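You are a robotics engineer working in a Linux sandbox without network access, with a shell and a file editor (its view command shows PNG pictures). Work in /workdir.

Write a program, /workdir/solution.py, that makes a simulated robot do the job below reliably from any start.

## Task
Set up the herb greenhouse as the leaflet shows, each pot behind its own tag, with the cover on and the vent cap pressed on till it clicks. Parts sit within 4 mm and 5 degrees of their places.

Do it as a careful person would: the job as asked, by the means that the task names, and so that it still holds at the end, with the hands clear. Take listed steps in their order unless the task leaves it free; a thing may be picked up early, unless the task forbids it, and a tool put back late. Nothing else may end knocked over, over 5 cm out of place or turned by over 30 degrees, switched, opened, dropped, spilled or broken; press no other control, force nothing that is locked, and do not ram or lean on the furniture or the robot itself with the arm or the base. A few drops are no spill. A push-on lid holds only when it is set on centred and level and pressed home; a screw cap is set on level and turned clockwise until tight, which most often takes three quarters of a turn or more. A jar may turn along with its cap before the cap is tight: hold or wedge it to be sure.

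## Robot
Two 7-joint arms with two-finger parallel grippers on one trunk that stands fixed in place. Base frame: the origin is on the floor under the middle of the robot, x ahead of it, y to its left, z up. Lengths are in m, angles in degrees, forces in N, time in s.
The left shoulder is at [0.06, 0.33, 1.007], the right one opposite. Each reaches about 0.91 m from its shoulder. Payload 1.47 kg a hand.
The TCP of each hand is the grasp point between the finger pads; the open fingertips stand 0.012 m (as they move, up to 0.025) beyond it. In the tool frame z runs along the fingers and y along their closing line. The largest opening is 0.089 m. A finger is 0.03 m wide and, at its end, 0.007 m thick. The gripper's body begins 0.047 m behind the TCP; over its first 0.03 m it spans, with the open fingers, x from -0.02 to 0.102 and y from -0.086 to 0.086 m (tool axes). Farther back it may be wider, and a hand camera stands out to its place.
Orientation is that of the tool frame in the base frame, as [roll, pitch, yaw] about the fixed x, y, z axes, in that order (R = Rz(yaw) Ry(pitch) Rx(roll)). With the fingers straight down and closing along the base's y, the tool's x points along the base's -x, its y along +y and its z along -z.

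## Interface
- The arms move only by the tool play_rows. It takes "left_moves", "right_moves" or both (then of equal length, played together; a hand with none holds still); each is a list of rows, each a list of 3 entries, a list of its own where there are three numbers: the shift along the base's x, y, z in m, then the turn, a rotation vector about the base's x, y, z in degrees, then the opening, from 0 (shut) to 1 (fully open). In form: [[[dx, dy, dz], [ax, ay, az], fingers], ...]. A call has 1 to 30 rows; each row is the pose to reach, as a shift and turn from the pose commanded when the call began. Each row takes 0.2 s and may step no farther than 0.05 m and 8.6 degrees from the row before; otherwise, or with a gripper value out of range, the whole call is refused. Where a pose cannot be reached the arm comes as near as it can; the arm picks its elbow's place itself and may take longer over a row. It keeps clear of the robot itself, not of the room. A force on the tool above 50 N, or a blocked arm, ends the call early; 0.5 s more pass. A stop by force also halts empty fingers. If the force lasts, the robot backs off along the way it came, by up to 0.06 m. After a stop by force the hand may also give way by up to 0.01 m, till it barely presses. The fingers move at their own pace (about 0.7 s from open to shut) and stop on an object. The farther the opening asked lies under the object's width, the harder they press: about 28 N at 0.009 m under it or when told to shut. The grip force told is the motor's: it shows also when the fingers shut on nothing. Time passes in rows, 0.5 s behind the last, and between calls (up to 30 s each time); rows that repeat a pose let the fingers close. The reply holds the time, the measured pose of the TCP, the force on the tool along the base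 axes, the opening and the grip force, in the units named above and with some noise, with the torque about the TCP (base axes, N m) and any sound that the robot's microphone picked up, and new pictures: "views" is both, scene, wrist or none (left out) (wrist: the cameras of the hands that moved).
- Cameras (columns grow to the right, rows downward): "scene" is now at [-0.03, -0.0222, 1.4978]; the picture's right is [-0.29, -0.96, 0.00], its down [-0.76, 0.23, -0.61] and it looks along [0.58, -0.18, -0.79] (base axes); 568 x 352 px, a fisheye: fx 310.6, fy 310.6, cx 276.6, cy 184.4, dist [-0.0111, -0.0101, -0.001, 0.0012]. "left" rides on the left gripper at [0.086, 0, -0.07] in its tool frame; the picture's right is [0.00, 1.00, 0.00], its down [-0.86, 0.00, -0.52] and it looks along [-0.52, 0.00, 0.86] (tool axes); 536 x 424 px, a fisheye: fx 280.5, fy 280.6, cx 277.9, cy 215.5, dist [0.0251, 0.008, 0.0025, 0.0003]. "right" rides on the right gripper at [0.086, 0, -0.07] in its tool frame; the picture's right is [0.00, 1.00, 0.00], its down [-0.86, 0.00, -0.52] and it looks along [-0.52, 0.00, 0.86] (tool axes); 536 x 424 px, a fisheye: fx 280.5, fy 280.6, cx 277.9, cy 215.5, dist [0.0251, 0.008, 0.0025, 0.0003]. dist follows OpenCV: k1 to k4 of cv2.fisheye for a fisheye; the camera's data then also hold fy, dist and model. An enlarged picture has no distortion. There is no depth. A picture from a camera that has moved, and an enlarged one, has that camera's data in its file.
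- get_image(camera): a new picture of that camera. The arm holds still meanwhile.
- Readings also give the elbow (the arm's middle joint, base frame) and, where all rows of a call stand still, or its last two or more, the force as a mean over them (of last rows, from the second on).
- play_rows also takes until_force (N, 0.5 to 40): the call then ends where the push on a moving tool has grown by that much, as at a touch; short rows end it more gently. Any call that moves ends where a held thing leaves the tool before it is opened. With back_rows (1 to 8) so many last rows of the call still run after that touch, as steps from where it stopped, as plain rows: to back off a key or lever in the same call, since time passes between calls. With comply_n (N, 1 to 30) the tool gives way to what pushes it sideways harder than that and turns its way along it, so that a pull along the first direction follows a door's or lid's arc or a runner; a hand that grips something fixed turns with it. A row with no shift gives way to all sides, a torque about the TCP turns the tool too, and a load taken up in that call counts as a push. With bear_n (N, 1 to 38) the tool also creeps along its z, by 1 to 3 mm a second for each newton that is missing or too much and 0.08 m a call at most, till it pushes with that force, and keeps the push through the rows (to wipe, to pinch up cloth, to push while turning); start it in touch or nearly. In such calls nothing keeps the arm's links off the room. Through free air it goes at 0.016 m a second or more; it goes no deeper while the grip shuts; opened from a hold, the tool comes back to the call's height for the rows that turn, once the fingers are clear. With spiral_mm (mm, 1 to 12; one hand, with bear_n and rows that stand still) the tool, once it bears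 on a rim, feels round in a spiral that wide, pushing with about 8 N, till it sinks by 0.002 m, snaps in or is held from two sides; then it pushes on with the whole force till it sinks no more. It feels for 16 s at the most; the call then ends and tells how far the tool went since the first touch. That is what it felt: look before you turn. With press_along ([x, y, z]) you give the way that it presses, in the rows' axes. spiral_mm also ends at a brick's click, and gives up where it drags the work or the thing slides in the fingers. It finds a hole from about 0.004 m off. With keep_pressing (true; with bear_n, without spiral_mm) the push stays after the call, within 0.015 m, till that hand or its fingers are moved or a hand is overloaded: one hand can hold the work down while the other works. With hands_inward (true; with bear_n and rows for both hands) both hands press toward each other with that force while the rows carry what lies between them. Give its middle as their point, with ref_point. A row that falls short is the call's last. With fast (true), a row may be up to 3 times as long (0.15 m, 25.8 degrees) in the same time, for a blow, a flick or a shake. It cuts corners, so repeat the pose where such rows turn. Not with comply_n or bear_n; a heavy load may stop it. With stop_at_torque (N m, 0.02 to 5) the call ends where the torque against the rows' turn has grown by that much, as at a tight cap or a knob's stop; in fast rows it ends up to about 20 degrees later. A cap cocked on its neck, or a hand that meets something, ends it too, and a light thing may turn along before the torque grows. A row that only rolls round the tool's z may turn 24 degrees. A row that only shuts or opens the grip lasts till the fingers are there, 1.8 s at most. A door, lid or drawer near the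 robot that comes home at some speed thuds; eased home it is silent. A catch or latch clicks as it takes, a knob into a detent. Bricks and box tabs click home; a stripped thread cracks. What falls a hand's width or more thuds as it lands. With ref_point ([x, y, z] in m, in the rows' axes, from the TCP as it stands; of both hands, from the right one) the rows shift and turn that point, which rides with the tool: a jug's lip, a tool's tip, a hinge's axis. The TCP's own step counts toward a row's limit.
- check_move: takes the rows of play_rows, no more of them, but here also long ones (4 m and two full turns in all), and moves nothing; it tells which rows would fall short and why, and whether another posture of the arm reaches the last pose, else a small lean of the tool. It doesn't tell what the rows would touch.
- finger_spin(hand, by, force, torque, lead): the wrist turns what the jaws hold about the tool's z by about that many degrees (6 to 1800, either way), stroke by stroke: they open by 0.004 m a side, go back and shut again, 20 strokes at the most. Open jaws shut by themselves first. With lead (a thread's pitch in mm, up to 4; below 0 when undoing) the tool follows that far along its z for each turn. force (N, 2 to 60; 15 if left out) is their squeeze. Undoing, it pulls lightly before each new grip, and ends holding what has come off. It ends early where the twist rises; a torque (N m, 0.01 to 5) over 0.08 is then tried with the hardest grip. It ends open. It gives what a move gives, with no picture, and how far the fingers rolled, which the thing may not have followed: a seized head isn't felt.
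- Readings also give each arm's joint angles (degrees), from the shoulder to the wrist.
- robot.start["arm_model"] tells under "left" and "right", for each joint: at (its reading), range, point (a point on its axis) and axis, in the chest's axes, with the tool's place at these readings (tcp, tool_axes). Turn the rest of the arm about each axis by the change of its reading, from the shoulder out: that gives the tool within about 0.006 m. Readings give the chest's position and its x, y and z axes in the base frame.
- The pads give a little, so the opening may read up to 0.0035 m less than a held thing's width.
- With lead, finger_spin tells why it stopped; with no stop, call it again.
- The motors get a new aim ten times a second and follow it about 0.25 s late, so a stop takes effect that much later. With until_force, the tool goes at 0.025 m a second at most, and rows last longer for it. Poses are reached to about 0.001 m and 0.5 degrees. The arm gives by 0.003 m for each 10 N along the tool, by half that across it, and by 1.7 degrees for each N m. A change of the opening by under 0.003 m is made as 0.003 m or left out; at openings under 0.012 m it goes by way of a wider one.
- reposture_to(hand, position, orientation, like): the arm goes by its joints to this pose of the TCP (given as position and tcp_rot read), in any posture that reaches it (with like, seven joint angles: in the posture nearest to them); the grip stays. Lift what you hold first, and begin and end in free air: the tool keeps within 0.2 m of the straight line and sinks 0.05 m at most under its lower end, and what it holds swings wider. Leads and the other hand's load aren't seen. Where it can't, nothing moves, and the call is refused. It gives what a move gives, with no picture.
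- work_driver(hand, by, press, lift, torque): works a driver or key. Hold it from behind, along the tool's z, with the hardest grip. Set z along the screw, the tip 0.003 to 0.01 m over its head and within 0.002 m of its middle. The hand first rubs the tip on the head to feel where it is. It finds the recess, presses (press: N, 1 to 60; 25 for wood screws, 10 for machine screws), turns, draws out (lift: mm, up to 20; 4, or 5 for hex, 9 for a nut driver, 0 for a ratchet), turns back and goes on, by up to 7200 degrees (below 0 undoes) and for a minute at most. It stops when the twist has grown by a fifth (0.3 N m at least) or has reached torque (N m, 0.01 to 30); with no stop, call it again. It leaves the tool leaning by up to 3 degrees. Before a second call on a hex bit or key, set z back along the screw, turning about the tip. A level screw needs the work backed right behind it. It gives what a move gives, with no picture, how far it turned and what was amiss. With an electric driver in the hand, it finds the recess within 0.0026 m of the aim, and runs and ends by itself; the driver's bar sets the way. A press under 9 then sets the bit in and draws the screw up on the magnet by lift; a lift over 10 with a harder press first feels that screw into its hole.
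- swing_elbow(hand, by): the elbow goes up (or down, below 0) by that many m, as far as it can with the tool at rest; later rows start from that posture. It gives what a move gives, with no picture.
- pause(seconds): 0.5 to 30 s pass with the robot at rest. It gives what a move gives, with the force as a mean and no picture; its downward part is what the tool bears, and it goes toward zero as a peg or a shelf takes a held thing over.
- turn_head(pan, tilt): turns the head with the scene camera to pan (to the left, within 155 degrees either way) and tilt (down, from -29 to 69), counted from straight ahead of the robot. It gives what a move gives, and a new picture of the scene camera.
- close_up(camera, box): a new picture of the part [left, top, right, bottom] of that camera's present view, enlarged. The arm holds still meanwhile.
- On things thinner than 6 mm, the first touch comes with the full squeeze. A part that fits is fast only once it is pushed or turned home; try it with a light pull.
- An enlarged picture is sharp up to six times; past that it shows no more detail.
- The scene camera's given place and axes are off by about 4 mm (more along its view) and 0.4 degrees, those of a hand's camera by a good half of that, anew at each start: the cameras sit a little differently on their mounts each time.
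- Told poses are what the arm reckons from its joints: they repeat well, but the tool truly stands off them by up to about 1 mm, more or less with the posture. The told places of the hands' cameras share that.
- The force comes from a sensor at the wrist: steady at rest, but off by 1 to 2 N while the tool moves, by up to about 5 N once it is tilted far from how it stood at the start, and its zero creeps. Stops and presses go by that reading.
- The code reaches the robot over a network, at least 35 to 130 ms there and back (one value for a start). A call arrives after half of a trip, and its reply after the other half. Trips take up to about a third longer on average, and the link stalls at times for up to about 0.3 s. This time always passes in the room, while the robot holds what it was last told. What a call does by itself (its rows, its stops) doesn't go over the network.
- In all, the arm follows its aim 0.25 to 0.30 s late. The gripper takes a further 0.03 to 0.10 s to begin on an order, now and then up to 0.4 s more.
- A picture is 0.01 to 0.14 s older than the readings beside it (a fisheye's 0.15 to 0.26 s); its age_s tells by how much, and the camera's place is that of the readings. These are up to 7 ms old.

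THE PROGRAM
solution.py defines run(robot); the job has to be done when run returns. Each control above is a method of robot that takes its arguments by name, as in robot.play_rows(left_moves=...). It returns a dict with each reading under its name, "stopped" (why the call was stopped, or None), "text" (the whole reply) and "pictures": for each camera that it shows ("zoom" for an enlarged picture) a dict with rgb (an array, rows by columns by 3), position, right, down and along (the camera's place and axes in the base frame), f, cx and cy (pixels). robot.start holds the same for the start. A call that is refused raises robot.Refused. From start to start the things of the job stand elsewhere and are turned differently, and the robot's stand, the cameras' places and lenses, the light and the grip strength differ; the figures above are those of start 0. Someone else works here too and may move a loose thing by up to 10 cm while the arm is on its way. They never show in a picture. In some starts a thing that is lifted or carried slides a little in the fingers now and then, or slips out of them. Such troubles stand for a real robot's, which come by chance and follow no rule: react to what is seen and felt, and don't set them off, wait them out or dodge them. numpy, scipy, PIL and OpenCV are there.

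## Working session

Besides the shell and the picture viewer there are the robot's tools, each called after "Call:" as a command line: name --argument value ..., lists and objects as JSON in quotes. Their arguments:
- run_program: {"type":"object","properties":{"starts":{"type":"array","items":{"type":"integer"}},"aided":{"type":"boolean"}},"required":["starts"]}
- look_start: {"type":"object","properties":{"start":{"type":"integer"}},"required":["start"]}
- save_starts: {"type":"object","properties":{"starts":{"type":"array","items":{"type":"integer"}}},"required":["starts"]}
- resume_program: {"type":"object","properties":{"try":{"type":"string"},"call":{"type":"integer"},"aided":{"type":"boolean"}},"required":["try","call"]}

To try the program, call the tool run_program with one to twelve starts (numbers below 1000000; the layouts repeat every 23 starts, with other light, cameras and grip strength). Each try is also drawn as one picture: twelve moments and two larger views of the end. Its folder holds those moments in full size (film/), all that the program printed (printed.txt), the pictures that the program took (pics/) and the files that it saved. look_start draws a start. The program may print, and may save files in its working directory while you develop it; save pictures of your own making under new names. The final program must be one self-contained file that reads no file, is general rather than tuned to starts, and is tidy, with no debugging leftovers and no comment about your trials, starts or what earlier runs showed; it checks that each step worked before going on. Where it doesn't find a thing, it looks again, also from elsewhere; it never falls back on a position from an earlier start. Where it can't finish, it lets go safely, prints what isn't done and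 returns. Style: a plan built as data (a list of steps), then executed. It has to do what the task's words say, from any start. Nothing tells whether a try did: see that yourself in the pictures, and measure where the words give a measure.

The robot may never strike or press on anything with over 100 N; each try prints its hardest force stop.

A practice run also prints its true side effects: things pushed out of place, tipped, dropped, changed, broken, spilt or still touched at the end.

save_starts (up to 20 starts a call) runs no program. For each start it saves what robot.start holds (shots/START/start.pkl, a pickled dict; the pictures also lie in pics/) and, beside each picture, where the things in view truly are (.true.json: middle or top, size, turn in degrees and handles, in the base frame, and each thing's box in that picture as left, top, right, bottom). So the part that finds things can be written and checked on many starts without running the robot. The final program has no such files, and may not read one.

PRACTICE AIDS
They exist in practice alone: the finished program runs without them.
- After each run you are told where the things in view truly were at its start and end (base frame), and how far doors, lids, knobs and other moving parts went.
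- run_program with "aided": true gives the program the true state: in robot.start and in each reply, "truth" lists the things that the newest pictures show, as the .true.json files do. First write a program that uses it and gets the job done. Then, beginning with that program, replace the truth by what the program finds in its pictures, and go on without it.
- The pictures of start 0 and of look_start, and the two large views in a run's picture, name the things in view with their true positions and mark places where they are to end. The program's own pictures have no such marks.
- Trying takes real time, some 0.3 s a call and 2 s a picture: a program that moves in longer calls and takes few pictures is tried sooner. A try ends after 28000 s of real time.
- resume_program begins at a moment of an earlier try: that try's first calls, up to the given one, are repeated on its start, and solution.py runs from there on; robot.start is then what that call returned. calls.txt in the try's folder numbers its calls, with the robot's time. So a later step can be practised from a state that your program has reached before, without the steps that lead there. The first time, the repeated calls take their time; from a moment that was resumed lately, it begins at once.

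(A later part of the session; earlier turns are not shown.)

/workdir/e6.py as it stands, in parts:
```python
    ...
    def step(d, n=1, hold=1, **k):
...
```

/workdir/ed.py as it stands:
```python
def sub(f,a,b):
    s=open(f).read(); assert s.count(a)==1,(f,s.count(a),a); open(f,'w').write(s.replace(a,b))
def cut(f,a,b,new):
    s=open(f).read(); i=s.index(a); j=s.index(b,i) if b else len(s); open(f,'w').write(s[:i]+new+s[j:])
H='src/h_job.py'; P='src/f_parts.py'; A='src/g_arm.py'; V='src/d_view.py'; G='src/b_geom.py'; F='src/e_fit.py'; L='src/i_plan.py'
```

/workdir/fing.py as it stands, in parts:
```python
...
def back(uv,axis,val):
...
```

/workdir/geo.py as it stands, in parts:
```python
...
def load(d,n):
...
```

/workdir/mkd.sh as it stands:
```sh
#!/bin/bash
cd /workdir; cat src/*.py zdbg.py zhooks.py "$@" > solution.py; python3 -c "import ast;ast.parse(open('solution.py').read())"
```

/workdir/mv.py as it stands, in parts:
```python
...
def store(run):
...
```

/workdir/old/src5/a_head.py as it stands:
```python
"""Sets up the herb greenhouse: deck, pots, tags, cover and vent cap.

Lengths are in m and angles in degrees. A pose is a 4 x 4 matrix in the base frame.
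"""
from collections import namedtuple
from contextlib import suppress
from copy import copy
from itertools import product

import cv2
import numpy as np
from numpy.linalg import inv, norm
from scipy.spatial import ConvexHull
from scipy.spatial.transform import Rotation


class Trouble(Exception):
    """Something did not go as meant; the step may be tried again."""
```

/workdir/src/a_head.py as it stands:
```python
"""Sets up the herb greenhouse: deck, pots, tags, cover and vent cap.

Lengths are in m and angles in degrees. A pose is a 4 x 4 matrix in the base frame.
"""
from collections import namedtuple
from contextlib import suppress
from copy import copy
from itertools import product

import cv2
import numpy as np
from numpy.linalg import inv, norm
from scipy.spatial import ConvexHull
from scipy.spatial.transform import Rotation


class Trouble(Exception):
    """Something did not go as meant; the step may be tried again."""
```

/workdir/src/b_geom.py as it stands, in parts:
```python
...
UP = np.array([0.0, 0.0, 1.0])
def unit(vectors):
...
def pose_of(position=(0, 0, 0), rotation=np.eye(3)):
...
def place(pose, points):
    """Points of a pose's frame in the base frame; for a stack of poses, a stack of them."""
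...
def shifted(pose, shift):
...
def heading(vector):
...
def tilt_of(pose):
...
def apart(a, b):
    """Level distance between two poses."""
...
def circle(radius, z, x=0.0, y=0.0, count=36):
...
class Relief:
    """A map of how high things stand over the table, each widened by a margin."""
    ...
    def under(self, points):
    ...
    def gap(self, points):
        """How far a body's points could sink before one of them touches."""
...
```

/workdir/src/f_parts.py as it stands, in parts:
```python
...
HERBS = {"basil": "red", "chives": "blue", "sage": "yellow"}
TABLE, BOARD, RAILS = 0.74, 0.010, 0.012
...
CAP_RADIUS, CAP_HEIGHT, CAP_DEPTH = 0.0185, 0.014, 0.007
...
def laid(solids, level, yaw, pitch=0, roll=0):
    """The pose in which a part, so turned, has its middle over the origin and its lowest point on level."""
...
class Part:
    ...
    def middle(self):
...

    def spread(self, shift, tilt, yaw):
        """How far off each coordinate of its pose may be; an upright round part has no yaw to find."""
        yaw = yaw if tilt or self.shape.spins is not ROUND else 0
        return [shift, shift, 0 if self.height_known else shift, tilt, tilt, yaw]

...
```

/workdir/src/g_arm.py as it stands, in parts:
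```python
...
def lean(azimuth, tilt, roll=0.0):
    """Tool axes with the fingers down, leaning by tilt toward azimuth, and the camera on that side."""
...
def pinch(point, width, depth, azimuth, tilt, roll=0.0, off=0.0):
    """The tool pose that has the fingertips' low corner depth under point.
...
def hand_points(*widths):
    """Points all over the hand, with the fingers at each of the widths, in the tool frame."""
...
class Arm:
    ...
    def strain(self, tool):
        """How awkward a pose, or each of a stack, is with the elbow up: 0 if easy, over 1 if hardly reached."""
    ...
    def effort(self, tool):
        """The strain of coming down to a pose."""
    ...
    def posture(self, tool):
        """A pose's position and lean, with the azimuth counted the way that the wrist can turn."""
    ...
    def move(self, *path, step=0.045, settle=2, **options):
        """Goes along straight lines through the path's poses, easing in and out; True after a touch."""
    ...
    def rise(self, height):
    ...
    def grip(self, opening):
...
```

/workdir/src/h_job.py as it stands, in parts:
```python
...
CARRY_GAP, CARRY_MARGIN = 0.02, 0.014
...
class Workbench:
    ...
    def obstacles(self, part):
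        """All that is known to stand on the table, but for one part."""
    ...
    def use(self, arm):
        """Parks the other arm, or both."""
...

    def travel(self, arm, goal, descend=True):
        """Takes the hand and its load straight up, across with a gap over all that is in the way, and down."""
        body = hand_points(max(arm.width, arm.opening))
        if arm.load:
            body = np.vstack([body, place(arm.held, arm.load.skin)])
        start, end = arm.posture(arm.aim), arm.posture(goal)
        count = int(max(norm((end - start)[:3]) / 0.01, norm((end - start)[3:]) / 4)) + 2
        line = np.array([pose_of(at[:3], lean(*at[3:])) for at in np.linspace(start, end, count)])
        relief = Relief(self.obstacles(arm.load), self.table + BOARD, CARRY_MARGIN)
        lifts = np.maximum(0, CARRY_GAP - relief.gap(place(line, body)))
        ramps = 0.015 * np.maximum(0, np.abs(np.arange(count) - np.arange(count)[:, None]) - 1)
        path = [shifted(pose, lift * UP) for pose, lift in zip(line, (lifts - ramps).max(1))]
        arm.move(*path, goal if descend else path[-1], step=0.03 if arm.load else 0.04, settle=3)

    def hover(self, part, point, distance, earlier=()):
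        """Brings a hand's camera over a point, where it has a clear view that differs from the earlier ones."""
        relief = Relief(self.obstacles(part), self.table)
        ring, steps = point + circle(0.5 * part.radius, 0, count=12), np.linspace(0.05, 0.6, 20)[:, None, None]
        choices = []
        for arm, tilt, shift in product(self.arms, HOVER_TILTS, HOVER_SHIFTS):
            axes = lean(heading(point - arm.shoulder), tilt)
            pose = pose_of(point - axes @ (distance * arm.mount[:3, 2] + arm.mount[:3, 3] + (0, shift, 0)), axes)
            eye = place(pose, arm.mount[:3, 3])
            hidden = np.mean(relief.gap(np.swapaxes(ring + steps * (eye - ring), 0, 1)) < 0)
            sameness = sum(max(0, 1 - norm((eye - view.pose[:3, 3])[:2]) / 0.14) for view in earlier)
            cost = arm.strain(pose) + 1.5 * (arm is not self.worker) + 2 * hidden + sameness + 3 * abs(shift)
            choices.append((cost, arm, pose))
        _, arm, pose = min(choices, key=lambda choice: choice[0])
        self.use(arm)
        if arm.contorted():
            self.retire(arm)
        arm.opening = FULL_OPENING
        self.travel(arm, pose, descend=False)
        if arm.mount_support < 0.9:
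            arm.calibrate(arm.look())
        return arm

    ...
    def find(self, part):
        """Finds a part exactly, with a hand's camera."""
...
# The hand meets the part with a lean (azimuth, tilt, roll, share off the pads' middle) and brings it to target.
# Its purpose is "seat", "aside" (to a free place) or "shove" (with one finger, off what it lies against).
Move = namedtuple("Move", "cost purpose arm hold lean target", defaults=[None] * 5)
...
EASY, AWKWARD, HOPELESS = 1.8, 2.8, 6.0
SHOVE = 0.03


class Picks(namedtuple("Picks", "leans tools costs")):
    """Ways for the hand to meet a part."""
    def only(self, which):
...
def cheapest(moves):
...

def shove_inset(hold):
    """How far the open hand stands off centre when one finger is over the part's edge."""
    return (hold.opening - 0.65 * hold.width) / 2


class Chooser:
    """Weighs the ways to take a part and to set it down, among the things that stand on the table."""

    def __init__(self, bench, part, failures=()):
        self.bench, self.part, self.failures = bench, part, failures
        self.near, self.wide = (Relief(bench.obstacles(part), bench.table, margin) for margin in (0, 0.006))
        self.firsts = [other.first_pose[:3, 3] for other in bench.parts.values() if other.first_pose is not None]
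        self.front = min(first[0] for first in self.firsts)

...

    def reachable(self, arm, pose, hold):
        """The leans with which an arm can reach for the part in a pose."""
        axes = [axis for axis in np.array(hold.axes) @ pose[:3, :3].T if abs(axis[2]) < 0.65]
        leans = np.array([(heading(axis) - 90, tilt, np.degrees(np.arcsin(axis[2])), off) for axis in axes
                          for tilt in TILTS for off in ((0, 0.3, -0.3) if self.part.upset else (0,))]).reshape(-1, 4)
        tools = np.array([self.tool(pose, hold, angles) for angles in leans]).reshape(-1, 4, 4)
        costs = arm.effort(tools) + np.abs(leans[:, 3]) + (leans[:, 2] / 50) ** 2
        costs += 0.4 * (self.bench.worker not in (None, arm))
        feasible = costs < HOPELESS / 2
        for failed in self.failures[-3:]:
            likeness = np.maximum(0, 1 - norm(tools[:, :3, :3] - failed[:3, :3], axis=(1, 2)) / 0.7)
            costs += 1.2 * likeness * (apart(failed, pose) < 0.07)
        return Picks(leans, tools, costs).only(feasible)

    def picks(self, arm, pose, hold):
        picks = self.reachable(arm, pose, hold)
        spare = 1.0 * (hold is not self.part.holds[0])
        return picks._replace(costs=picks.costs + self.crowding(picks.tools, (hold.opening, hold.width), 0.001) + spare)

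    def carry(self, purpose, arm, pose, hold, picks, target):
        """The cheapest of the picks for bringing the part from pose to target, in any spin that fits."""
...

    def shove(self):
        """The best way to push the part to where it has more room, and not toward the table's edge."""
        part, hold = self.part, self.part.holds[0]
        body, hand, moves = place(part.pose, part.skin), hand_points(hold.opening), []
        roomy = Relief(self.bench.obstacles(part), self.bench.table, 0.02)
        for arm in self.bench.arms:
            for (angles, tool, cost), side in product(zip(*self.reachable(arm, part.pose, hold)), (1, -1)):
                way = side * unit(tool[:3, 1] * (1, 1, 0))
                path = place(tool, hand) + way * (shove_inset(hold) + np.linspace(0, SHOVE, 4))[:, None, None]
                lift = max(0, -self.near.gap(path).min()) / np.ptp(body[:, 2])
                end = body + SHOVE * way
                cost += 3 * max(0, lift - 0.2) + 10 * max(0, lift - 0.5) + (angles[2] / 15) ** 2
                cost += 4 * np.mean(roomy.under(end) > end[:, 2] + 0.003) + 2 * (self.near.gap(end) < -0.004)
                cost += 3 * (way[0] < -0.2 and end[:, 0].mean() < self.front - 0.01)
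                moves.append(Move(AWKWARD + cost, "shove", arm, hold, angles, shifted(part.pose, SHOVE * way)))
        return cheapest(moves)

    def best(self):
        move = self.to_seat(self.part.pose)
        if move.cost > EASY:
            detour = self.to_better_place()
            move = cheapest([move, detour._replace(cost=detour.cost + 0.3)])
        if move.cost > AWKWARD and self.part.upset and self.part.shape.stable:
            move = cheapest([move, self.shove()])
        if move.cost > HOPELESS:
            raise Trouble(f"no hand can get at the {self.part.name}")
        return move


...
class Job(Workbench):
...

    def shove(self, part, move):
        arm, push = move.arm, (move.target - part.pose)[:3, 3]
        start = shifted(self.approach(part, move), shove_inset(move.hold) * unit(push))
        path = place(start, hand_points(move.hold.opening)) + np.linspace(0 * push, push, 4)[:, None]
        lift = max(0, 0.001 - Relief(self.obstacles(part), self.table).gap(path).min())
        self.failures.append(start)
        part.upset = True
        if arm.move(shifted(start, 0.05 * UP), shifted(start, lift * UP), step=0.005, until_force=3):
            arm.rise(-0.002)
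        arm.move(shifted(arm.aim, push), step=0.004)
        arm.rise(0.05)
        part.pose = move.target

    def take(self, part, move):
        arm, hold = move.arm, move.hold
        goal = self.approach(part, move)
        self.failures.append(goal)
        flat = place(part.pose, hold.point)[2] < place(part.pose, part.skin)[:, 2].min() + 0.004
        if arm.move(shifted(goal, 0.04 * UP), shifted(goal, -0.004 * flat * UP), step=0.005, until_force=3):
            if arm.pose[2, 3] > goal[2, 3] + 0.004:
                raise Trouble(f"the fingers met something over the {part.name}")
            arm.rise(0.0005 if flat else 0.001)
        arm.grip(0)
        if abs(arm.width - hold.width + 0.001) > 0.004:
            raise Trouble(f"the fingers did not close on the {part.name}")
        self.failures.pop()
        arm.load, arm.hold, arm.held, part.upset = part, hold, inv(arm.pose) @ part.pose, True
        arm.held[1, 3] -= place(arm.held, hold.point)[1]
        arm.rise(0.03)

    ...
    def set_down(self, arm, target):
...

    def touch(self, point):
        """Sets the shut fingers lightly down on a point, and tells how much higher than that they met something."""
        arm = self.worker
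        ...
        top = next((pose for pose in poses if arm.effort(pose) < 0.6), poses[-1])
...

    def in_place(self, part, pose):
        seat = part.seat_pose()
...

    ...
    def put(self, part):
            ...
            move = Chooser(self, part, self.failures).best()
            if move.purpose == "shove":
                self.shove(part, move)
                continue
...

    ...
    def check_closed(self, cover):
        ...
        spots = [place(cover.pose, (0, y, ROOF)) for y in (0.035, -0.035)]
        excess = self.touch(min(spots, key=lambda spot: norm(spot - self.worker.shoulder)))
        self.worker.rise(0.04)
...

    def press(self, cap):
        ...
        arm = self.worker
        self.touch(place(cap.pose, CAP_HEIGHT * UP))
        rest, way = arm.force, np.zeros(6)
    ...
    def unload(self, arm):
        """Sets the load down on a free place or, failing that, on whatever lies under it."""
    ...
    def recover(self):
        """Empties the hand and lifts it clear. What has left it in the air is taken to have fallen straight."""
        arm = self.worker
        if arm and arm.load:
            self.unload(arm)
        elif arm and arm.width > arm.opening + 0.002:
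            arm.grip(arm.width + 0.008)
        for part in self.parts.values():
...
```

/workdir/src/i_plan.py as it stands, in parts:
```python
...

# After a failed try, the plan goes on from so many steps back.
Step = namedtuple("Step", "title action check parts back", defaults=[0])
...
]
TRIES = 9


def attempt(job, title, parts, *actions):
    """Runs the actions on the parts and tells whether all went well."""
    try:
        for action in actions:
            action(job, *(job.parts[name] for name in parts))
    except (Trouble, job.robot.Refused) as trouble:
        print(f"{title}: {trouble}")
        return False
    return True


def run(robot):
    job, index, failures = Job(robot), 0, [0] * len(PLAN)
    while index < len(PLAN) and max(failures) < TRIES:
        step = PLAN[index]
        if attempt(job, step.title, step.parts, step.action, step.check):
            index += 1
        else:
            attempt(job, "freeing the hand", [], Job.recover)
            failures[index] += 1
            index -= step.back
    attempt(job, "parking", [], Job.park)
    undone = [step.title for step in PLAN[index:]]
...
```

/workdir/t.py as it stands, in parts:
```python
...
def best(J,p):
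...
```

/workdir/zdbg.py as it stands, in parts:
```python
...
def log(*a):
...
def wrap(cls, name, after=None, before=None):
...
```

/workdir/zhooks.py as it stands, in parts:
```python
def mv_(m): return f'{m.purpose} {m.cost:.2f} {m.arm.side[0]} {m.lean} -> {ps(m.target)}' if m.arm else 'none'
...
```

View /workdir/runs/037_start57/film.png

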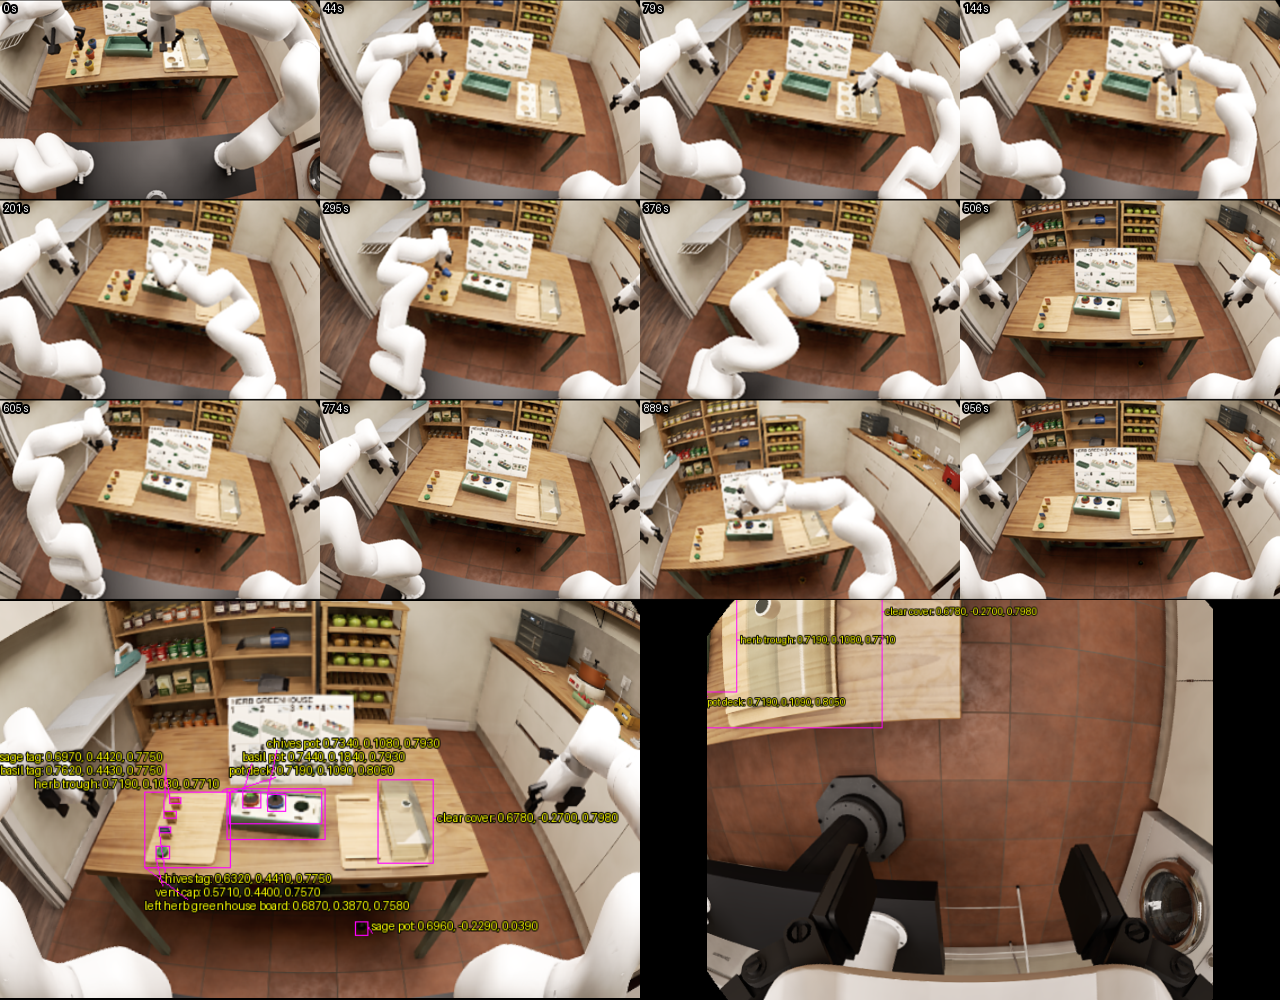

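```bash
cd /workdir; sed -n '/INJECT DROP basil tag/,$p' runs/037_start56/log.txt | grep -vE "search" | cut -c1-175 | head -75
```

```text
[199 404.7]  INJECT DROP basil tag 6 16
[200 407.8]  . l play 12 [716.1 116.7 877.4] w 0.0499 g 0.1 F [-0.4  0.2  0. ] [ 0 38 21 86 -8 41  2]  
[200 407.8]  TROUBLE in put (injected) basil tag dropped
[200 407.8] === RECOVER
[201 409.4]  . l play 5 [716.7 117.3 897. ] w 0.0499 g 0.1 F [-0.2  0.1 -0.1] [ 0 37 21 85 -7 44  2]  
[201 409.4] === PUT basil tag
[202 412.0]  . l play 10 [700.6 -40.5 935.4] w 0.0888 g 0.2 F [-0.2  0.1  0. ] [ 17  40  19  76 -18  41  10]  
[204 414.6]  . l play 9 [712.3 113.4 912.2] w 0.0888 g 0.0 F [-0.2  0.2  0.1] [  6  36  16  82 -12  49   7]  
[206 419.8]   . l play 9 [764.7 223.5 848.7] w 0.0888 g 0.0 F [-0.3  0.3  0.2] [ -1  45  13  77 -11  44   0]  
[208 422.3]   . l play 9 [730.8  87.6 863. ] w 0.0888 g 0.1 F [0.  0.1 0.2] [ 12  44  12  76 -13  46  13]  
[209 422.3]  closer basil tag 1.00 rest 2 [732.1 159.6 751.6] y-73.1 t89.6 | err [-0.9 -0.3  0.7] yaw -57.1 true tilt 90
[209 422.3]  TAKE basil tag aside 1.93 l [-16.   20.   -0.6   0. ] -> [584.8 214.5 751.5] y-90.0 t90.0
[210 428.3]   . l play 8 [774.6 147.5 837.9] w 0.0499 g 0.1 F [-0.2  0.   0.2] [  4  49  14  75 -14  38   5]  
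[211 428.3]  take basil tag sup 0.88 seen 0.83 moved [-0.  -0.  -0.   0.3 -0.2 -0. ] | err [-0.9 -0.3  0.8] yaw -21.2 true tilt 90
[211 428.3]     check sup 0.96 seen 0.83
[212 432.2]  . l play 17 [775.5 147.6 777.2] w 0.0499 g 0.2 F [-0.1 -0.1  0.5] [  5  55  13  75 -15  32   6] stopped in row 16 (left hand): the force on the tool changed by as
[213 433.7]  . l play 4 [775.5 147.7 777.2] w 0.0499 g 0.1 F [-0.1  0.1  0.3] [  5  55  13  75 -15  32   6]  
[214 435.1]  . l play 2 [775.5 148.2 778.5] w 0.036 g 27.9 F [1.1 1.  2.5] [  5  54  13  75 -15  32   6]  
[215 436.7]  . l play 5 [775.4 147.4 807.7] w 0.036 g 27.4 F [ 0.1  0.  -0.1] [  5  52  13  75 -14  35   6]  
[215 436.7]  SET DOWN [584.8 214.5 751.5] y-90.0 t90.0
[216 440.3]   . l play 15 [585.1 169.4 803.2] w 0.036 g 28.5 F [0.1 0.3 0. ] [-35  38  50 114 -14  38 -72]  
[217 443.2]   . l play 18 [585.3 169.9 778.7] w 0.036 g 27.4 F [0.2 0.  0.1] [-33  41  47 114 -16  35 -71] stopped in row 12 (left hand): the force on the tool changed by as m
[217 443.2]   let go basil tag over seat [-118.4  179.2  -30. ]
[218 444.4]    . l play 2 [585.3 169.9 778.7] w 0.0499 g 0.1 F [0.4 0.2 0.1] [-33  41  47 114 -16  35 -71]  
[219 446.2]    . l play 6 [585.4 169.6 829. ] w 0.0499 g 0.0 F [ 0.1  0.2 -0.4] [-36  35  52 113 -12  41 -72]  
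[220 450.1]  . l play 16 [578.7 190.5 862.9] w 0.0888 g 0.1 F [ 0.2  0.  -0.1] [-14  14  29 126 -13  28   9]  
[222 454.8]   . l play 7 [593.  259.2 851. ] w 0.0888 g 0.0 F [ 0.   0.2 -0.2] [-21  15  28 126 -10  26  -2]  
[224 457.3]   . l play 9 [557.4 123.9 850.9] w 0.0888 g 0.0 F [-0.2  0.3 -0.3] [ -4  15  27 126 -19  27  22]  
[225 457.3]  closer basil tag 1.00 rest 2 [583.9 214.9 751.5] y-148.0 t89.8 | err [-0.7 -0.1  0.5] yaw -58.0 true tilt 90
[225 457.3]  TAKE basil tag seat 1.49 r [-89.3 -35.   -0.3   0. ] -> [703.5  35.8 782.2] y-14.9 t0.0
[226 463.8]   . l play 17 [ 450.   527.7 1049.4] w 0.0888 g 0.0 F [ 0.2  0.  -0.3] [-32 -15   2 122   6  65 -32]  
[227 464.6]   . l repo 0 [ 450.   527.7 1049.4] w 0.0888 g 0.0 F [ 0.2  0.2 -0.1] [-32 -15   2 122   6  65 -32]  
[228 470.1]   . r play 24 [584.4 173.5 842.8] w 0.0504 g 0.0 F [-0.1 -0.4 -0.7] [ 19  49  27  81  16  34 111]  
[229 470.1]  take basil tag sup 0.81 seen 0.82 moved [-0.  -0.  -0.2 -0.5  0.   0.2] | err [-0.7 -0.1  0.5] yaw -23.9 true tilt 90
[229 470.1]     check sup 1.00 seen 0.78
[230 474.3]  . r play 18 [585.2 172.7 777. ] w 0.0504 g 0.1 F [-1.  -0.4  0.5] [ 19  57  28  80  15  29 109] stopped in row 18 (right hand): the force on the tool changed by a
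[231 475.7]  . r play 4 [585.4 172.7 777. ] w 0.0504 g 0.0 F [-0.6 -0.6 -0.1] [ 19  57  28  80  15  29 109]  
[232 476.9]  . r play 2 [586.6 172.7 778.4] w 0.036 g 27.6 F [ 0.9 -1.7  1.6] [ 19  56  28  80  15  29 109]  
[233 478.5]  . r play 5 [585.3 172.4 807.6] w 0.036 g 27.7 F [-0.2  0.  -0.6] [ 19  53  28  81  15  31 110]  
[234 481.0]  . r play 22 [620.5 119.6 841.8] w 0.036 g 27.5 F [ 0.1 -0.6 -0.6] [ 38  75  10  19 -10  87 100]  
[234 481.0]  TROUBLE in put the right arm fell short of its aim (out of reach)
[234 481.0] === RECOVER
[234 481.0]  SET DOWN [584.8 214.5 751.5] y-90.0 t90.0
[235 484.3]   . r play 13 [584.9 172.5 803.5] w 0.036 g 27.4 F [-0.1 -0.3 -0.5] [ 24  51  21  82  26  30 104]  
[236 487.3]   . r play 18 [585.3 172.7 778.5] w 0.036 g 28.2 F [-0.2 -0.3  0. ] [ 24  54  21  81  26  28 102] stopped in row 12 (right hand): the force on the tool changed by 
[236 487.3]   let go basil tag over seat [-118.   179.5  -30.2]
[237 488.5]    . r play 2 [585.3 172.7 778.4] w 0.0499 g 0.1 F [-0.3 -0.4 -0.6] [ 24  54  21  81  26  28 102]  
[238 490.3]    . r play 6 [585.  172.6 828.2] w 0.0499 g 0.0 F [-0.3 -0.4 -0.7] [ 24  48  20  82  26  32 105]  
[239 492.3]  . r play 7 [584.8 172.3 908.7] w 0.0499 g 0.1 F [-0.2 -0.5 -0.9] [ 25  41  18  80  25  40 110]  
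[239 492.3] === PUT basil tag
[240 497.7]  . r play 24 [ 449.9 -528.1 1049.9] w 0.0499 g 0.0 F [ 0.3 -0.6 -0.2] [-13 -16 -14 122   1  65 -28]  
[241 498.8]  . r repo 0 [ 449.7 -528.4 1050. ] w 0.0499 g 0.0 F [ 0.3 -0.7 -0.3] [-28 -15  -2 122   5  65 -31]  
[242 503.4]  . r play 20 [729.8 -44.3 937.2] w 0.0888 g 0.2 F [ 0.2 -0.3 -0.4] [ 11  46  21  63 -18  59   8]  
[244 506.8]  . r play 13 [576.1 180.5 862.8] w 0.0888 g 0.1 F [ 0.2 -0.6 -0.3] [ 28  46  24  78 -25  40  14]  
[246 510.9]   . r play 7 [519.  222.2 850.6] w 0.0888 g 0.0 F [ 0.3 -0.4 -0.6] [ 33  43  22  87 -31  30  25]  
[248 513.4]   . r play 9 [624.1 129.4 851.2] w 0.0888 g 0.0 F [ 0.2 -0.3 -0.6] [ 21  48  25  78 -25  39   7]  
[249 513.4]  closer basil tag 0.99 rest 7 [585.7 214.7 752.3] y38.2 t90.6 | err [-0.5 -1.3  1. ] yaw -51.8 true tilt 90
[249 513.4]  TAKE basil tag seat 1.12 r [-90.4 -35.    0.8   0. ] -> [703.2  34.4 782.2] y-15.0 t0.0
[250 518.8]   . r play 25 [609.3 143.4 843.9] w 0.0499 g 0.1 F [ 0.1 -0.5 -0.6] [ 38  72  12  25 -12  83  45]  
[250 518.8]   TROUBLE in approach the right arm fell short of its aim (out of reach)
[250 518.8]  TROUBLE in put the right arm fell short of its aim (out of reach)
[250 518.8] === RECOVER
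[251 519.8]  . r play 7 [608.5 142.8 857.7] w 0.0499 g 0.1 F [ 0.2 -0.8 -0.5] [ 39  73  12  20 -12  86  44]  
[251 519.8] === PUT basil tag
[252 525.1]  . r play 23 [ 450.3 -528.9 1049.5] w 0.0499 g 0.1 F [ 0.5 -0.4 -0.6] [ -9 -16 -18 121   0  65 -26]  
[253 526.3]  . r repo 0 [ 450.  -528.5 1049.7] w 0.0499 g 0.0 F [ 0.1 -0.5 -0.3] [-28 -15  -2 121   5  65 -31]  
[254 530.7]  . r play 19 [715.8 -51.1 938.1] w 0.0888 g 0.1 F [ 0.3 -0.6 -0.6] [  8  37  22  78 -18  47  10]  
[256 534.1]  . r play 13 [576.  180.  863.3] w 0.0888 g 0.1 F [ 0.  -0.3 -0.5] [ 28  46  24  78 -25  40  14]  
[258 539.0]   . r play 7 [519.2 222.4 851.4] w 0.0888 g 0.1 F [ 0.1  0.  -0.5] [ 34  43  20  87 -30  30  25]  
[260 541.5]   . r play 9 [624.1 129.4 852.9] w 0.0888 g 0.0 F [ 0.1 -0.4 -0.5] [ 20  48  26  78 -25  40   7]  
[261 541.5]  closer basil tag 0.99 rest 2 [585.6 214.7 751.8] y51.1 t90.6 | err [-0.5 -1.3  0.6] yaw -38.9 true tilt 90
[261 541.5]  TAKE basil tag seat 1.12 r [-90.3 -35.    0.4   0. ] -> [703.   34.6 782.2] y-15.0 t0.0
[262 546.9]   . r play 25 [610.1 142.9 844.9] w 0.0499 g 0.1 F [-0.1 -0.5 -0.1] [ 38  72  14  26 -15  82  45]  
[262 546.9]   TROUBLE in approach the right arm fell short of its aim (out of reach)
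[262 546.9]  TROUBLE in put the right arm fell short of its aim (out of reach)
```

```bash
cd /workdir; sed -n '/INJECT DROP chives pot/,$p' runs/037_start72/log.txt | grep -vE "search" | cut -c1-175 | head -24; cat t.py | head -50
```

```text
[116 249.2]  INJECT DROP chives pot 5 17
[117 252.2]  . l play 12 [713.  105.4 903.9] w 0.0736 g 0.1 F [0.1 0.  0.3] [ 12  28   8 104  -4  14  29]  
[117 252.2]  TROUBLE in put (injected) chives pot dropped
[117 252.2] === RECOVER
[118 253.9]  . l play 5 [713.5 104.9 923.6] w 0.0736 g 0.0 F [ 0.2  0.5 -0.1] [ 12  27   8 103  -4  17  29]  
[118 253.9] === PUT chives pot
[119 256.8]  . l play 11 [692.7  -3.3 942.1] w 0.0888 g 0.1 F [0.2 0.  0.4] [ 17  37  15  77 -12  47   6]  
[121 259.4]  . l play 8 [718.1 102.1 990. ] w 0.0888 g 0.0 F [0.  0.  0.3] [11 35 13 70 -8 61  4]  
[123 263.3]   . l play 10 [787.1 216.3 879.8] w 0.0888 g 0.1 F [0.  0.  0.5] [ 3 49 10 65 -7 52 -3]  
[125 265.8]   . l play 8 [749.6 153.9 946.7] w 0.0888 g 0.2 F [0.  0.2 0.4] [ 6 32 10 86 -8 37  4]  
[126 265.8]  closer chives pot 0.74 rest 3 [735.5 147.  760.1] y-2.5 t77.9 | err [-1.3 -0.4  2.2] yaw 0.0 true tilt 77
[126 265.8]  TAKE chives pot shove 4.75 l [ -4.  15. -15.   0.] -> [737.6 177.  760.1] y-71.1 t77.9
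[127 272.8]   . l play 8 [779.3 150.1 834.1] w 0.0736 g 0.0 F [ 0.5 -0.4  0.3] [ 2 52 14 68  3 44  6]  
[128 272.8]  take chives pot sup 0.52 seen 0.61 moved [-0.1 -0.  -1.2  0.6 -0.8 -0.2] | err [-1.6 -0.7  1.6] yaw 0.0 true tilt 77
[128 272.8]     check sup 0.58 seen 0.60
[129 276.2]  . l play 13 [780.1 169.  811. ] w 0.0736 g 0.1 F [ 0.3 -0.1  0.8] [ 1 54 14 70  3 41  3]  
[130 279.3]  . l play 12 [782.  199.4 811.9] w 0.0736 g 0.1 F [ 0.5 -0.1  0.1] [-4 53 17 71  1 42  2]  
[131 281.2]  . l play 6 [782.1 199.5 862.1] w 0.0736 g 0.1 F [ 0.8 -0.3  0.3] [-4 49 17 69  2 47  3]  
[132 283.4]  . l play 8 [762.9 180.4 889.5] w 0.0888 g 0.2 F [0.4 0.2 0.7] [  4  40  10  80 -10  40   5]  
[134 286.5]   . l play 6 [767.5 149.  879.6] w 0.0888 g 0.1 F [ 0.1 -0.1  0.4] [  8  47  11  68 -10  51   5]  
[136 288.8]   . l play 7 [767.2 221.6 877.1] w 0.0888 g 0.0 F [ 0.6 -0.1  0.1] [-2 38 12 89 -8 29 -2]  
[137 288.8]  closer chives pot 0.78 rest 3 [735.8 147.3 758.8] y49.0 t76.1 | err [-1.4 -0.8  2.2] yaw 0.0 true tilt 77
[137 288.8]  TAKE chives pot shove 5.39 l [ -5.   25.  -13.2   0.3] -> [738.4 177.2 758.8] y-67.9 t76.1
[138 295.7]   . l play 8 [786.5 149.  844.7] w 0.0736 g 0.1 F [0.1 0.2 0.2] [ 2 47 15 80 -1 27  8]  
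from mv import *
import time
class Fake:
    start=pickle.load(open('shots/0/start.pkl','rb'))
def show(m): return f'{m.purpose} {m.cost:.2f} {m.arm.side[0]} w{m.hold.width:.3f} {m.lean.round(1)} -> {m.target[:3,3].round(3)} t{tilt_of(m.target):.0f}' if m.arm else 'none'
def setup(upto,tx=.696,ty=-.005,tyaw=-1):
    J=Job(Fake); P=J.parts
    J.note(P['trough'],upright((tx,ty,.74),tyaw))
    for n,(x,y,z,yaw) in {'deck':(.669,-.242,.765,92),'cover':(.675,-.373,.75,92),'basil pot':(.675,.245,.75,0),'chives pot':(.765,.245,.75,0),'sage pot':(.575,.235,.75,0),'basil tag':(.766,.345,.75,0),'chives tag':(.636,.345,.75,0),'sage tag':(.701,.345,.75,0),'cap':(.575,.345,.75,0)}.items(): J.note(P[n],upright((x,y+ty,z),yaw))
    for h,y in zip(HERBS,BAYS):
        for k in('pot','tag'): P[f'{h} {k}'].seat[1,3]=y
    for n in ['deck',*POTS,*TAGS,'cover','cap']:
        if n==upto: break
        P[n].pose=P[n].seat_pose(); P[n].placed=True
    J.worker=J.arms[0]
    return J,P[upto]
def best(J,p):
    t0=time.time()
    try: r=show(Chooser(J,p).best())
    except Trouble as e: r=str(e)
    return r+f' {time.time()-t0:.1f}s'
if __name__=='__main__':
    V,M=store('024_start6'); J,p=setup('sage pot'); p.upset=True
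    p.pose=[m[2] for m in M if m[0]=='closer sage pot'][0]; print('pot at wall',best(J,p))
    p.pose=shifted(p.pose,(-.03,0,0)); print('  after',best(J,p))
    J,p=setup('chives tag'); p.upset=True; p.pose=[m[2] for m in M if m[0]=='closer chives tag'][0]; print('tag on deck',best(J,p))
    J,p=setup('cap',.731,-.015,5); p.upset=True; p.pose=p.flipped(upright((.687,.141,.74))); print('cap flipped at wall',best(J,p))
    p.pose=upright((.687,.141,.74)); print('cap at wall',best(J,p))
    p.pose=p.flipped(upright((.62,.28,.75))); print('cap flipped',best(J,p))
    m=Chooser(J,p).best(); p.pose=m.target; print('  then',best(J,p))
    V,M=store('024_start8'); J,p=setup('cap'); p.pose=upright((.687,.141,.74))
    for k in (413,415,417,419): print(k,tilt_of(J.right_way_up([V[k]],p,upright((.6868,.1405,.741)))))
    for run in ('022_start0','022_start1','023_start2','023_start3','023_start4','023_start5','023_start7','024_start6'):
        V,M=store(run)
        print(run,[round(fit([V[k]],p.flipped(q),p.shape.hollow,(0.0005, 0.0005, 0, 0, 0, 0), (0.001, 0.0007)).support,2) for l,k,q,*_ in M if l.endswith(' cap') and k>10])
    V,M=store('024_start8'); print([(k,round(fit([V[k]],p.flipped(q),p.shape.hollow,(0.0005, 0.0005, 0, 0, 0, 0), (0.001, 0.0007)).support,2)) for l,k,q,*_ in M if l.endswith(' cap') and k>10])
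```

```bash
cd /workdir; ls runs/019_start24 | head; python3 - <<'EOF'
import pickle,cv2,numpy as np
from mv import *
V,M=store('036_start48')
print(sorted(V)[:12])
cv2.imwrite('tmp/leaf.png', V[9].rgb[...,::-1].astype(np.uint8))
EOF
```

```text
calls.txt
film.png
log.txt
printed.txt
solution.py
views.pkl
[3, 4, 5, 6, 7, 8, 9, 11, 12, 14, 15, 17]
```

View /workdir/tmp/leaf.png

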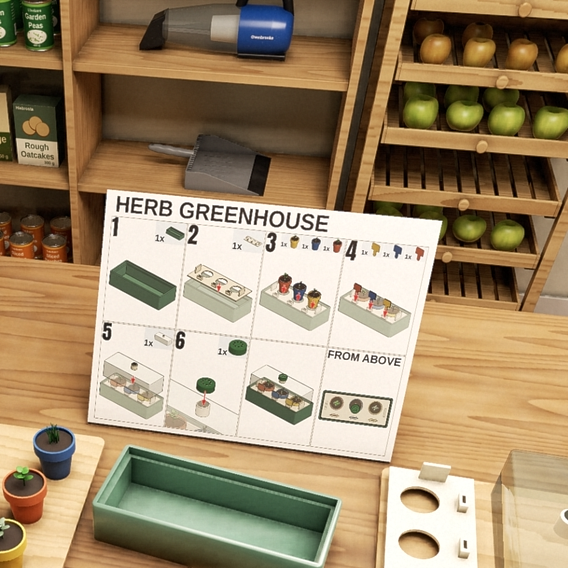

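```bash
cd /workdir; cp -r src old/src6; cat > e.py <<'EOF'
from ed import *
cut(H,'    def travel(','    def hover(','''    def travel(self, arm, goal, descend=True):
        """Takes the hand across to the goal, with a gap over all that is in the way.

        A load goes gently and no higher than it must. Where reach is short, the way bows toward the shoulder.
        """
        body, start, end = hand_points(max(arm.width, arm.opening)), arm.posture(arm.aim), arm.posture(goal)
        if arm.load:
            body = np.vstack([body, place(arm.held, arm.load.skin)])
            start[2] = end[2] = min(start[2], end[2])
        count = int(max(norm((end - start)[:3]) / 0.01, norm((end - start)[3:]) / 4)) + 2
        line = np.array([pose_of(at[:3], lean(*at[3:])) for at in np.linspace(start, end, count)])
        bow = np.sin(np.linspace(0, np.pi, count))[:, None] * unit((arm.shoulder - line[:, :3, 3]) * (1, 1, 0))
        ramps = 0.015 * np.maximum(0, np.abs(np.arange(count) - np.arange(count)[:, None]) - 1)
        relief, ways = Relief(self.obstacles(arm.load), self.table + BOARD, CARRY_MARGIN), []
        for depth in (0, 0.03, 0.06, 0.1):
            path = line.copy()
            path[:, :3, 3] += depth * bow
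            path[:, 2, 3] += (np.maximum(0, CARRY_GAP - relief.gap(place(path, body))) - ramps).max(1)
            ways.append((max(1, arm.strain(path).max()) + 10 * depth, path))
        path = min(ways, key=lambda way: way[0])[1]
        arm.move(*path, goal if descend else path[-1], step=0.014 if arm.load else 0.04, settle=3)

''')
sub(H,'''"shove" (with one finger, off what it lies against).''','''"drag" (under the fingertips, off what it lies against).''')
sub(H,'SHOVE = 0.03\n','DRAG = 0.04\n')
cut(H,'def shove_inset(','class Chooser','')
cut(H,'        feasible = costs < HOPELESS / 2\n','    def picks(','''        return Picks(leans, tools, costs + self.disfavour(tools, pose)).only(costs < HOPELESS / 2)

''')
sub(H,'    def reachable(','''    def disfavour(self, tools, pose):
        """The cost of meeting the part much as in the last tries that failed."""
        return sum(1.2 * np.maximum(0, 1 - norm((tools - failed)[..., :3, :3], axis=(-1, -2)) / 0.7)
                   for failed in self.failures[-3:] if apart(failed, pose) < 0.07)

    def reachable(''')
cut(H,'    def shove(self):','    def best(','''    def drag(self):
        """The best way to draw the part to where it has more room, and not toward the table's edge."""
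        part, top = self.part, self.part.top()
        body, hand, moves = place(part.pose, part.skin), hand_points(0), []
        roomy, whims = Relief(self.bench.obstacles(part), self.bench.table, 0.02), default_rng(len(self.failures))
        for shift in circle(DRAG, 0, count=12):
            steps, end = np.linspace(0 * shift, shift, 5)[:, None], body + shift
            cost = AWKWARD + whims.uniform(0, 0.4) + 3 * np.mean(roomy.under(end) > end[:, 2] + 0.003)
            cost += 2 * (self.near.gap(body + steps[1:]).min() < min(0, self.near.gap(body)) - 0.004)
            cost += 3 * np.mean(self.near.under(end) > end[:, 2] + 0.004)
            cost += 3 * (shift[0] < -0.2 * DRAG and end[:, 0].mean() < self.front - 0.01)
            for arm, swing, tilt in product(self.bench.arms, range(-90, 91, 30), (5, 15, 25, 35)):
                angles = (heading(top - arm.shoulder) + swing, tilt)
                tool = pinch(top, 0, 0.0005, *angles)
                scrape = max(0, -0.001 - self.near.gap(place(tool, hand) + steps).min())
                moves.append(Move(cost + arm.effort(tool) + scrape / 0.002 + 0.4 * (arm is not self.bench.worker),
                                  "drag", arm, None, angles, shifted(part.pose, shift)))
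        return cheapest(moves)

''')
sub(H,'self.shove()])','self.drag()])')
sub('src/a_head.py','from scipy.spatial import ConvexHull','from numpy.random import default_rng\nfrom scipy.spatial import ConvexHull')
cut(H,'    def shove(self, part, move):','    def take(','''    def drag(self, part, move):
        arm, top = move.arm, pinch(part.top(), 0, 0.0005, *move.lean)
        self.use(arm)
        self.failures.append(top)
        self.touch(top)
        arm.rise(-0.0007)
        arm.move(shifted(arm.aim, (move.target - part.pose)[:3, 3]), step=0.004, until_force=10)
        arm.rise(0.05)
        part.pose = move.target

''')
cut(H,'    def touch(','    def in_place(','''    def fingertip(self, point):
        """The steepest pose with the shut fingers on a point that the working arm reaches with ease."""
        poses = [pinch(point, 0, 0.0005, heading(point - self.worker.shoulder), tilt) for tilt in (18, 24, 30, 36)]
        return next((pose for pose in poses if self.worker.effort(pose) < 0.6), poses[-1])

    def touch(self, top):
        """Sets the shut fingers lightly down toward a pose, and tells how far over it they met something."""
        arm = self.worker
        arm.grip(0)
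        self.travel(arm, shifted(top, 0.012 * UP))
        if not arm.move(shifted(top, -0.008 * UP), step=0.003, until_force=3):
            raise Trouble("the fingers met nothing")
        return (arm.pose - top)[2, 3]

''')
sub(H,'self.touch(min(spots, key=lambda spot: norm(spot - self.worker.shoulder)))','self.touch(self.fingertip(min(spots, key=lambda spot: norm(spot - self.worker.shoulder))))')
sub(H,'self.touch(place(cap.pose, CAP_HEIGHT * UP))','self.touch(self.fingertip(place(cap.pose, CAP_HEIGHT * UP)))')
sub(H,'''            if move.purpose == "shove":
                self.shove(part, move)''','''            if move.purpose == "drag":
                self.drag(part, move)''')
sub(H,'''        self.use(arm)
        arm.opening = hold.opening
        self.travel(arm, shifted(chooser.tool(part.pose, hold, move.lean), 0.05 * UP), descend=False)''','''        self.use(arm)
        self.failures.append(chooser.tool(part.pose, hold, move.lean))
        arm.opening = hold.opening
        self.travel(arm, shifted(self.failures[-1], 0.05 * UP), descend=False)''')
sub(H,'        self.failures.append(goal)\n','')
sub(H,'''        if arm and arm.load:
            self.unload(arm)
''','''        if arm and arm.load:
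            self.unload(arm)
            self.failures.append(arm.pose)
''')
sub(P,'    def spread(','''    def top(self):
        """The highest point over where it is held."""
        points = place(self.pose, self.skin)
        spot = place(self.pose, self.holds[0].point)
        return np.append(spot[:2], points[norm((points - spot)[:, :2], axis=1) < 0.005, 2].max(initial=spot[2]))

    def spread(''')
cut(L,'# After a failed try','def attempt(','''TRIES = 9
# After a failed try, the plan goes on from so many steps back. After as many as its patience,
# a step is left to the look that follows, when there may be more room.
Step = namedtuple("Step", "title action check parts back patience", defaults=[0, TRIES])
# The bays that are far from the parts come first, so that nothing is carried over a plant.
POTS, TAGS = ([f"{herb} {kind}" for herb in reversed(HERBS)] for kind in ("pot", "tag"))
ALL = ["trough", *POTS, "cap", *TAGS, "cover", "deck"]
PLAN = [
    Step("find the parts", Job.find_all, Job.check_found, ALL),
    Step("read the leaflet", Job.read_leaflet, Job.check_found, ["trough"]),
    Step("look closely at each part", Job.find_each, Job.check_found, ALL),
    Step("lay the deck in the trough", Job.put, Job.check_seated, ["deck"]),
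    *(Step(f"hang the {pot} in its hole", Job.put, Job.check_seated, [pot], patience=4) for pot in POTS),
    Step("look over the pots", Job.look_over, Job.check_placed, POTS),
    *(Step(f"stick the {tag} in its slot", Job.put, Job.check_seated, [tag], patience=4) for tag in TAGS),
    Step("look over the pots and tags", Job.look_over, Job.check_placed, POTS + TAGS),
    Step("put the cover on", Job.put, Job.check_closed, ["cover"], back=1),
    Step("set the cap on the vent", Job.put, Job.check_seated, ["cap"]),
    Step("press the cap till it clicks", Job.press, Job.check_clicked, ["cap"], back=1),
]


''')
sub(L,'            index -= step.back\n','            index += 1 if failures[index] == step.patience < TRIES else -step.back\n')
EOF
python3 e.py; cat >> zhooks.py <<'EOF'
wrap(Job, 'drag', None, lambda s, p, m: f'DRAG {p.name} {mv_(m)} shift {(m.target - p.pose)[:3, 3] * 1000}')
EOF
cat > zdrag.py <<'EOF'
# practice only: lay parts down and drag them
def lay(job, part, pitch):
    job.find(part); ch = Chooser(job, part)
    ways = [(arm, part.holds[0], ch.picks(arm, part.pose, part.holds[0])) for arm in job.arms]
    spot = pose_of((ch.front + 0.02, job.trough.pose[1, 3] + {'basil pot': 0.0, 'basil tag': 0.1, 'cap': -0.1}[part.name], job.table))
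    m = cheapest(ch.carry('aside', a, part.pose, h, p, spot @ laid(part.shape.solids, 0, yaw, pitch)) for a, h, p in ways for yaw in range(0, 360, 30))
    job.take(part, m); job.set_down(m.arm, m.target)
def probe(job, *parts):
    for part, pitch in zip(parts, (90, 0, 77)):
        try:
            lay(job, part, pitch)
            for k in range(3):
                job.find(part); before = part.middle(); m = Chooser(job, part, job.failures).drag(); sh = (m.target - part.pose)[:3, 3]
                job.drag(part, m); job.find(part)
                log('DRAGGED', part.name, 'asked', sh * 1000, 'went', (part.middle() - before) * 1000, 'lean', np.array(m.lean), 'tilt', round(tilt_of(part.pose)))
        except Trouble as e: log('probe trouble', e); job.recover()
PLAN[3:] = [Step('probe', probe, lambda *a: None, ['basil tag', 'cap', 'basil pot'])]
EOF
./mkd.sh zdrag.py; python3 t.py 2>&1 | head -8
```

```text
Traceback (most recent call last):
  File "/workdir/t.py", line 23, in <module>
    V,M=store('024_start6'); J,p=setup('sage pot'); p.upset=True
        ~~~~~^^^^^^^^^^^^^^
  File "/workdir/mv.py", line 4, in store
    D=pickle.load(open(glob.glob(f'/workdir/runs/{run}*/store.pkl')[0],'rb')); V={}
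                       ~~~~~~~~~~~~~~~~~~~~~~~~~~~~~~~~~~~~~~~~~~~~^^^
IndexError: list index out of range
```

Call:
run_program --starts '[49,50]' --aided true

```text
start 49: the program ran to its end; ended at 410 s after 190 calls; force stops 0; side effects: none; picture: runs/038_start49/film.png
truly, at the start (base frame, m): herb trough middle [0.696, -0.007, 0.771], turned -101.0 degrees; pot deck middle [0.676, -0.257, 0.777], turned 4.0 degrees; basil pot middle [0.677, 0.241, 0.789], turned -92.0 degrees; basil tag middle [0.771, 0.338, 0.775], turned -92.0 degrees; chives pot middle [0.767, 0.238, 0.789], turned -42.0 degrees; chives tag middle [0.641, 0.342, 0.775], turned -92.0 degrees; sage pot middle [0.587, 0.244, 0.789], turned 8.0 degrees; sage tag middle [0.706, 0.34, 0.775], turned -92.0 degrees; clear cover middle [0.684, -0.388, 0.798], turned 4.0 degrees; vent cap middle [0.58, 0.344, 0.757], turned -92.0 degrees; right herb greenhouse board middle [0.68, -0.322, 0.751], turned -86.0 degrees
truly, at the end (base frame, m): herb trough middle [0.696, -0.006, 0.771], turned -101.0 degrees; pot deck middle [0.676, -0.257, 0.777], turned 4.0 degrees; basil pot middle [0.6, 0.037, 0.765], turned 78.0 degrees; basil tag middle [0.602, 0.135, 0.741], turned 120.0 degrees; chives pot middle [0.767, 0.238, 0.789], turned -42.0 degrees; chives tag middle [0.641, 0.342, 0.775], turned -92.0 degrees; sage pot middle [0.587, 0.244, 0.789], turned 8.0 degrees; sage tag middle [0.706, 0.34, 0.775], turned -92.0 degrees; clear cover middle [0.684, -0.388, 0.798], turned 4.0 degrees; vent cap middle [0.6, -0.073, 0.747], turned -59.0 degrees; right herb greenhouse board middle [0.68, -0.322, 0.751], turned -86.0 degrees
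The greenhouse is set up.
calls 190 time 409.6

start 50: the program ran to its end; ended at 363 s after 180 calls; force stops 0; side effects: none; picture: runs/038_start50/film.png
truly, at the start (base frame, m): herb trough middle [0.704, -0.011, 0.771], turned -91.0 degrees; pot deck middle [0.701, -0.259, 0.777], turned -7.0 degrees; basil pot middle [0.682, 0.243, 0.789], turned -85.0 degrees; basil tag middle [0.764, 0.35, 0.775], turned -85.0 degrees; chives pot middle [0.771, 0.25, 0.789], turned -35.0 degrees; chives tag middle [0.634, 0.339, 0.775], turned -85.0 degrees; sage pot middle [0.577, 0.226, 0.789], turned 135.0 degrees; sage tag middle [0.699, 0.345, 0.775], turned -85.0 degrees; clear cover middle [0.685, -0.389, 0.798], turned -7.0 degrees; vent cap middle [0.574, 0.335, 0.757], turned -85.0 degrees; right herb greenhouse board middle [0.693, -0.324, 0.751], turned -97.0 degrees; left herb greenhouse board middle [0.693, 0.289, 0.758], turned -85.0 degrees
truly, at the end (base frame, m): herb trough middle [0.704, -0.011, 0.771], turned -91.0 degrees; pot deck middle [0.701, -0.259, 0.777], turned -7.0 degrees; basil pot middle [0.683, 0.243, 0.789], turned -83.0 degrees; basil tag middle [0.597, 0.129, 0.741], turned 121.0 degrees; chives pot middle [0.771, 0.25, 0.789], turned -35.0 degrees; chives tag middle [0.634, 0.339, 0.775], turned -85.0 degrees; sage pot middle [0.577, 0.226, 0.789], turned 135.0 degrees; sage tag middle [0.699, 0.345, 0.775], turned -85.0 degrees; clear cover middle [0.685, -0.389, 0.798], turned -7.0 degrees; vent cap middle [0.574, 0.002, 0.747], turned -85.0 degrees; right herb greenhouse board middle [0.693, -0.324, 0.751], turned -97.0 degrees
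The greenhouse is set up.
calls 180 time 363.1
```

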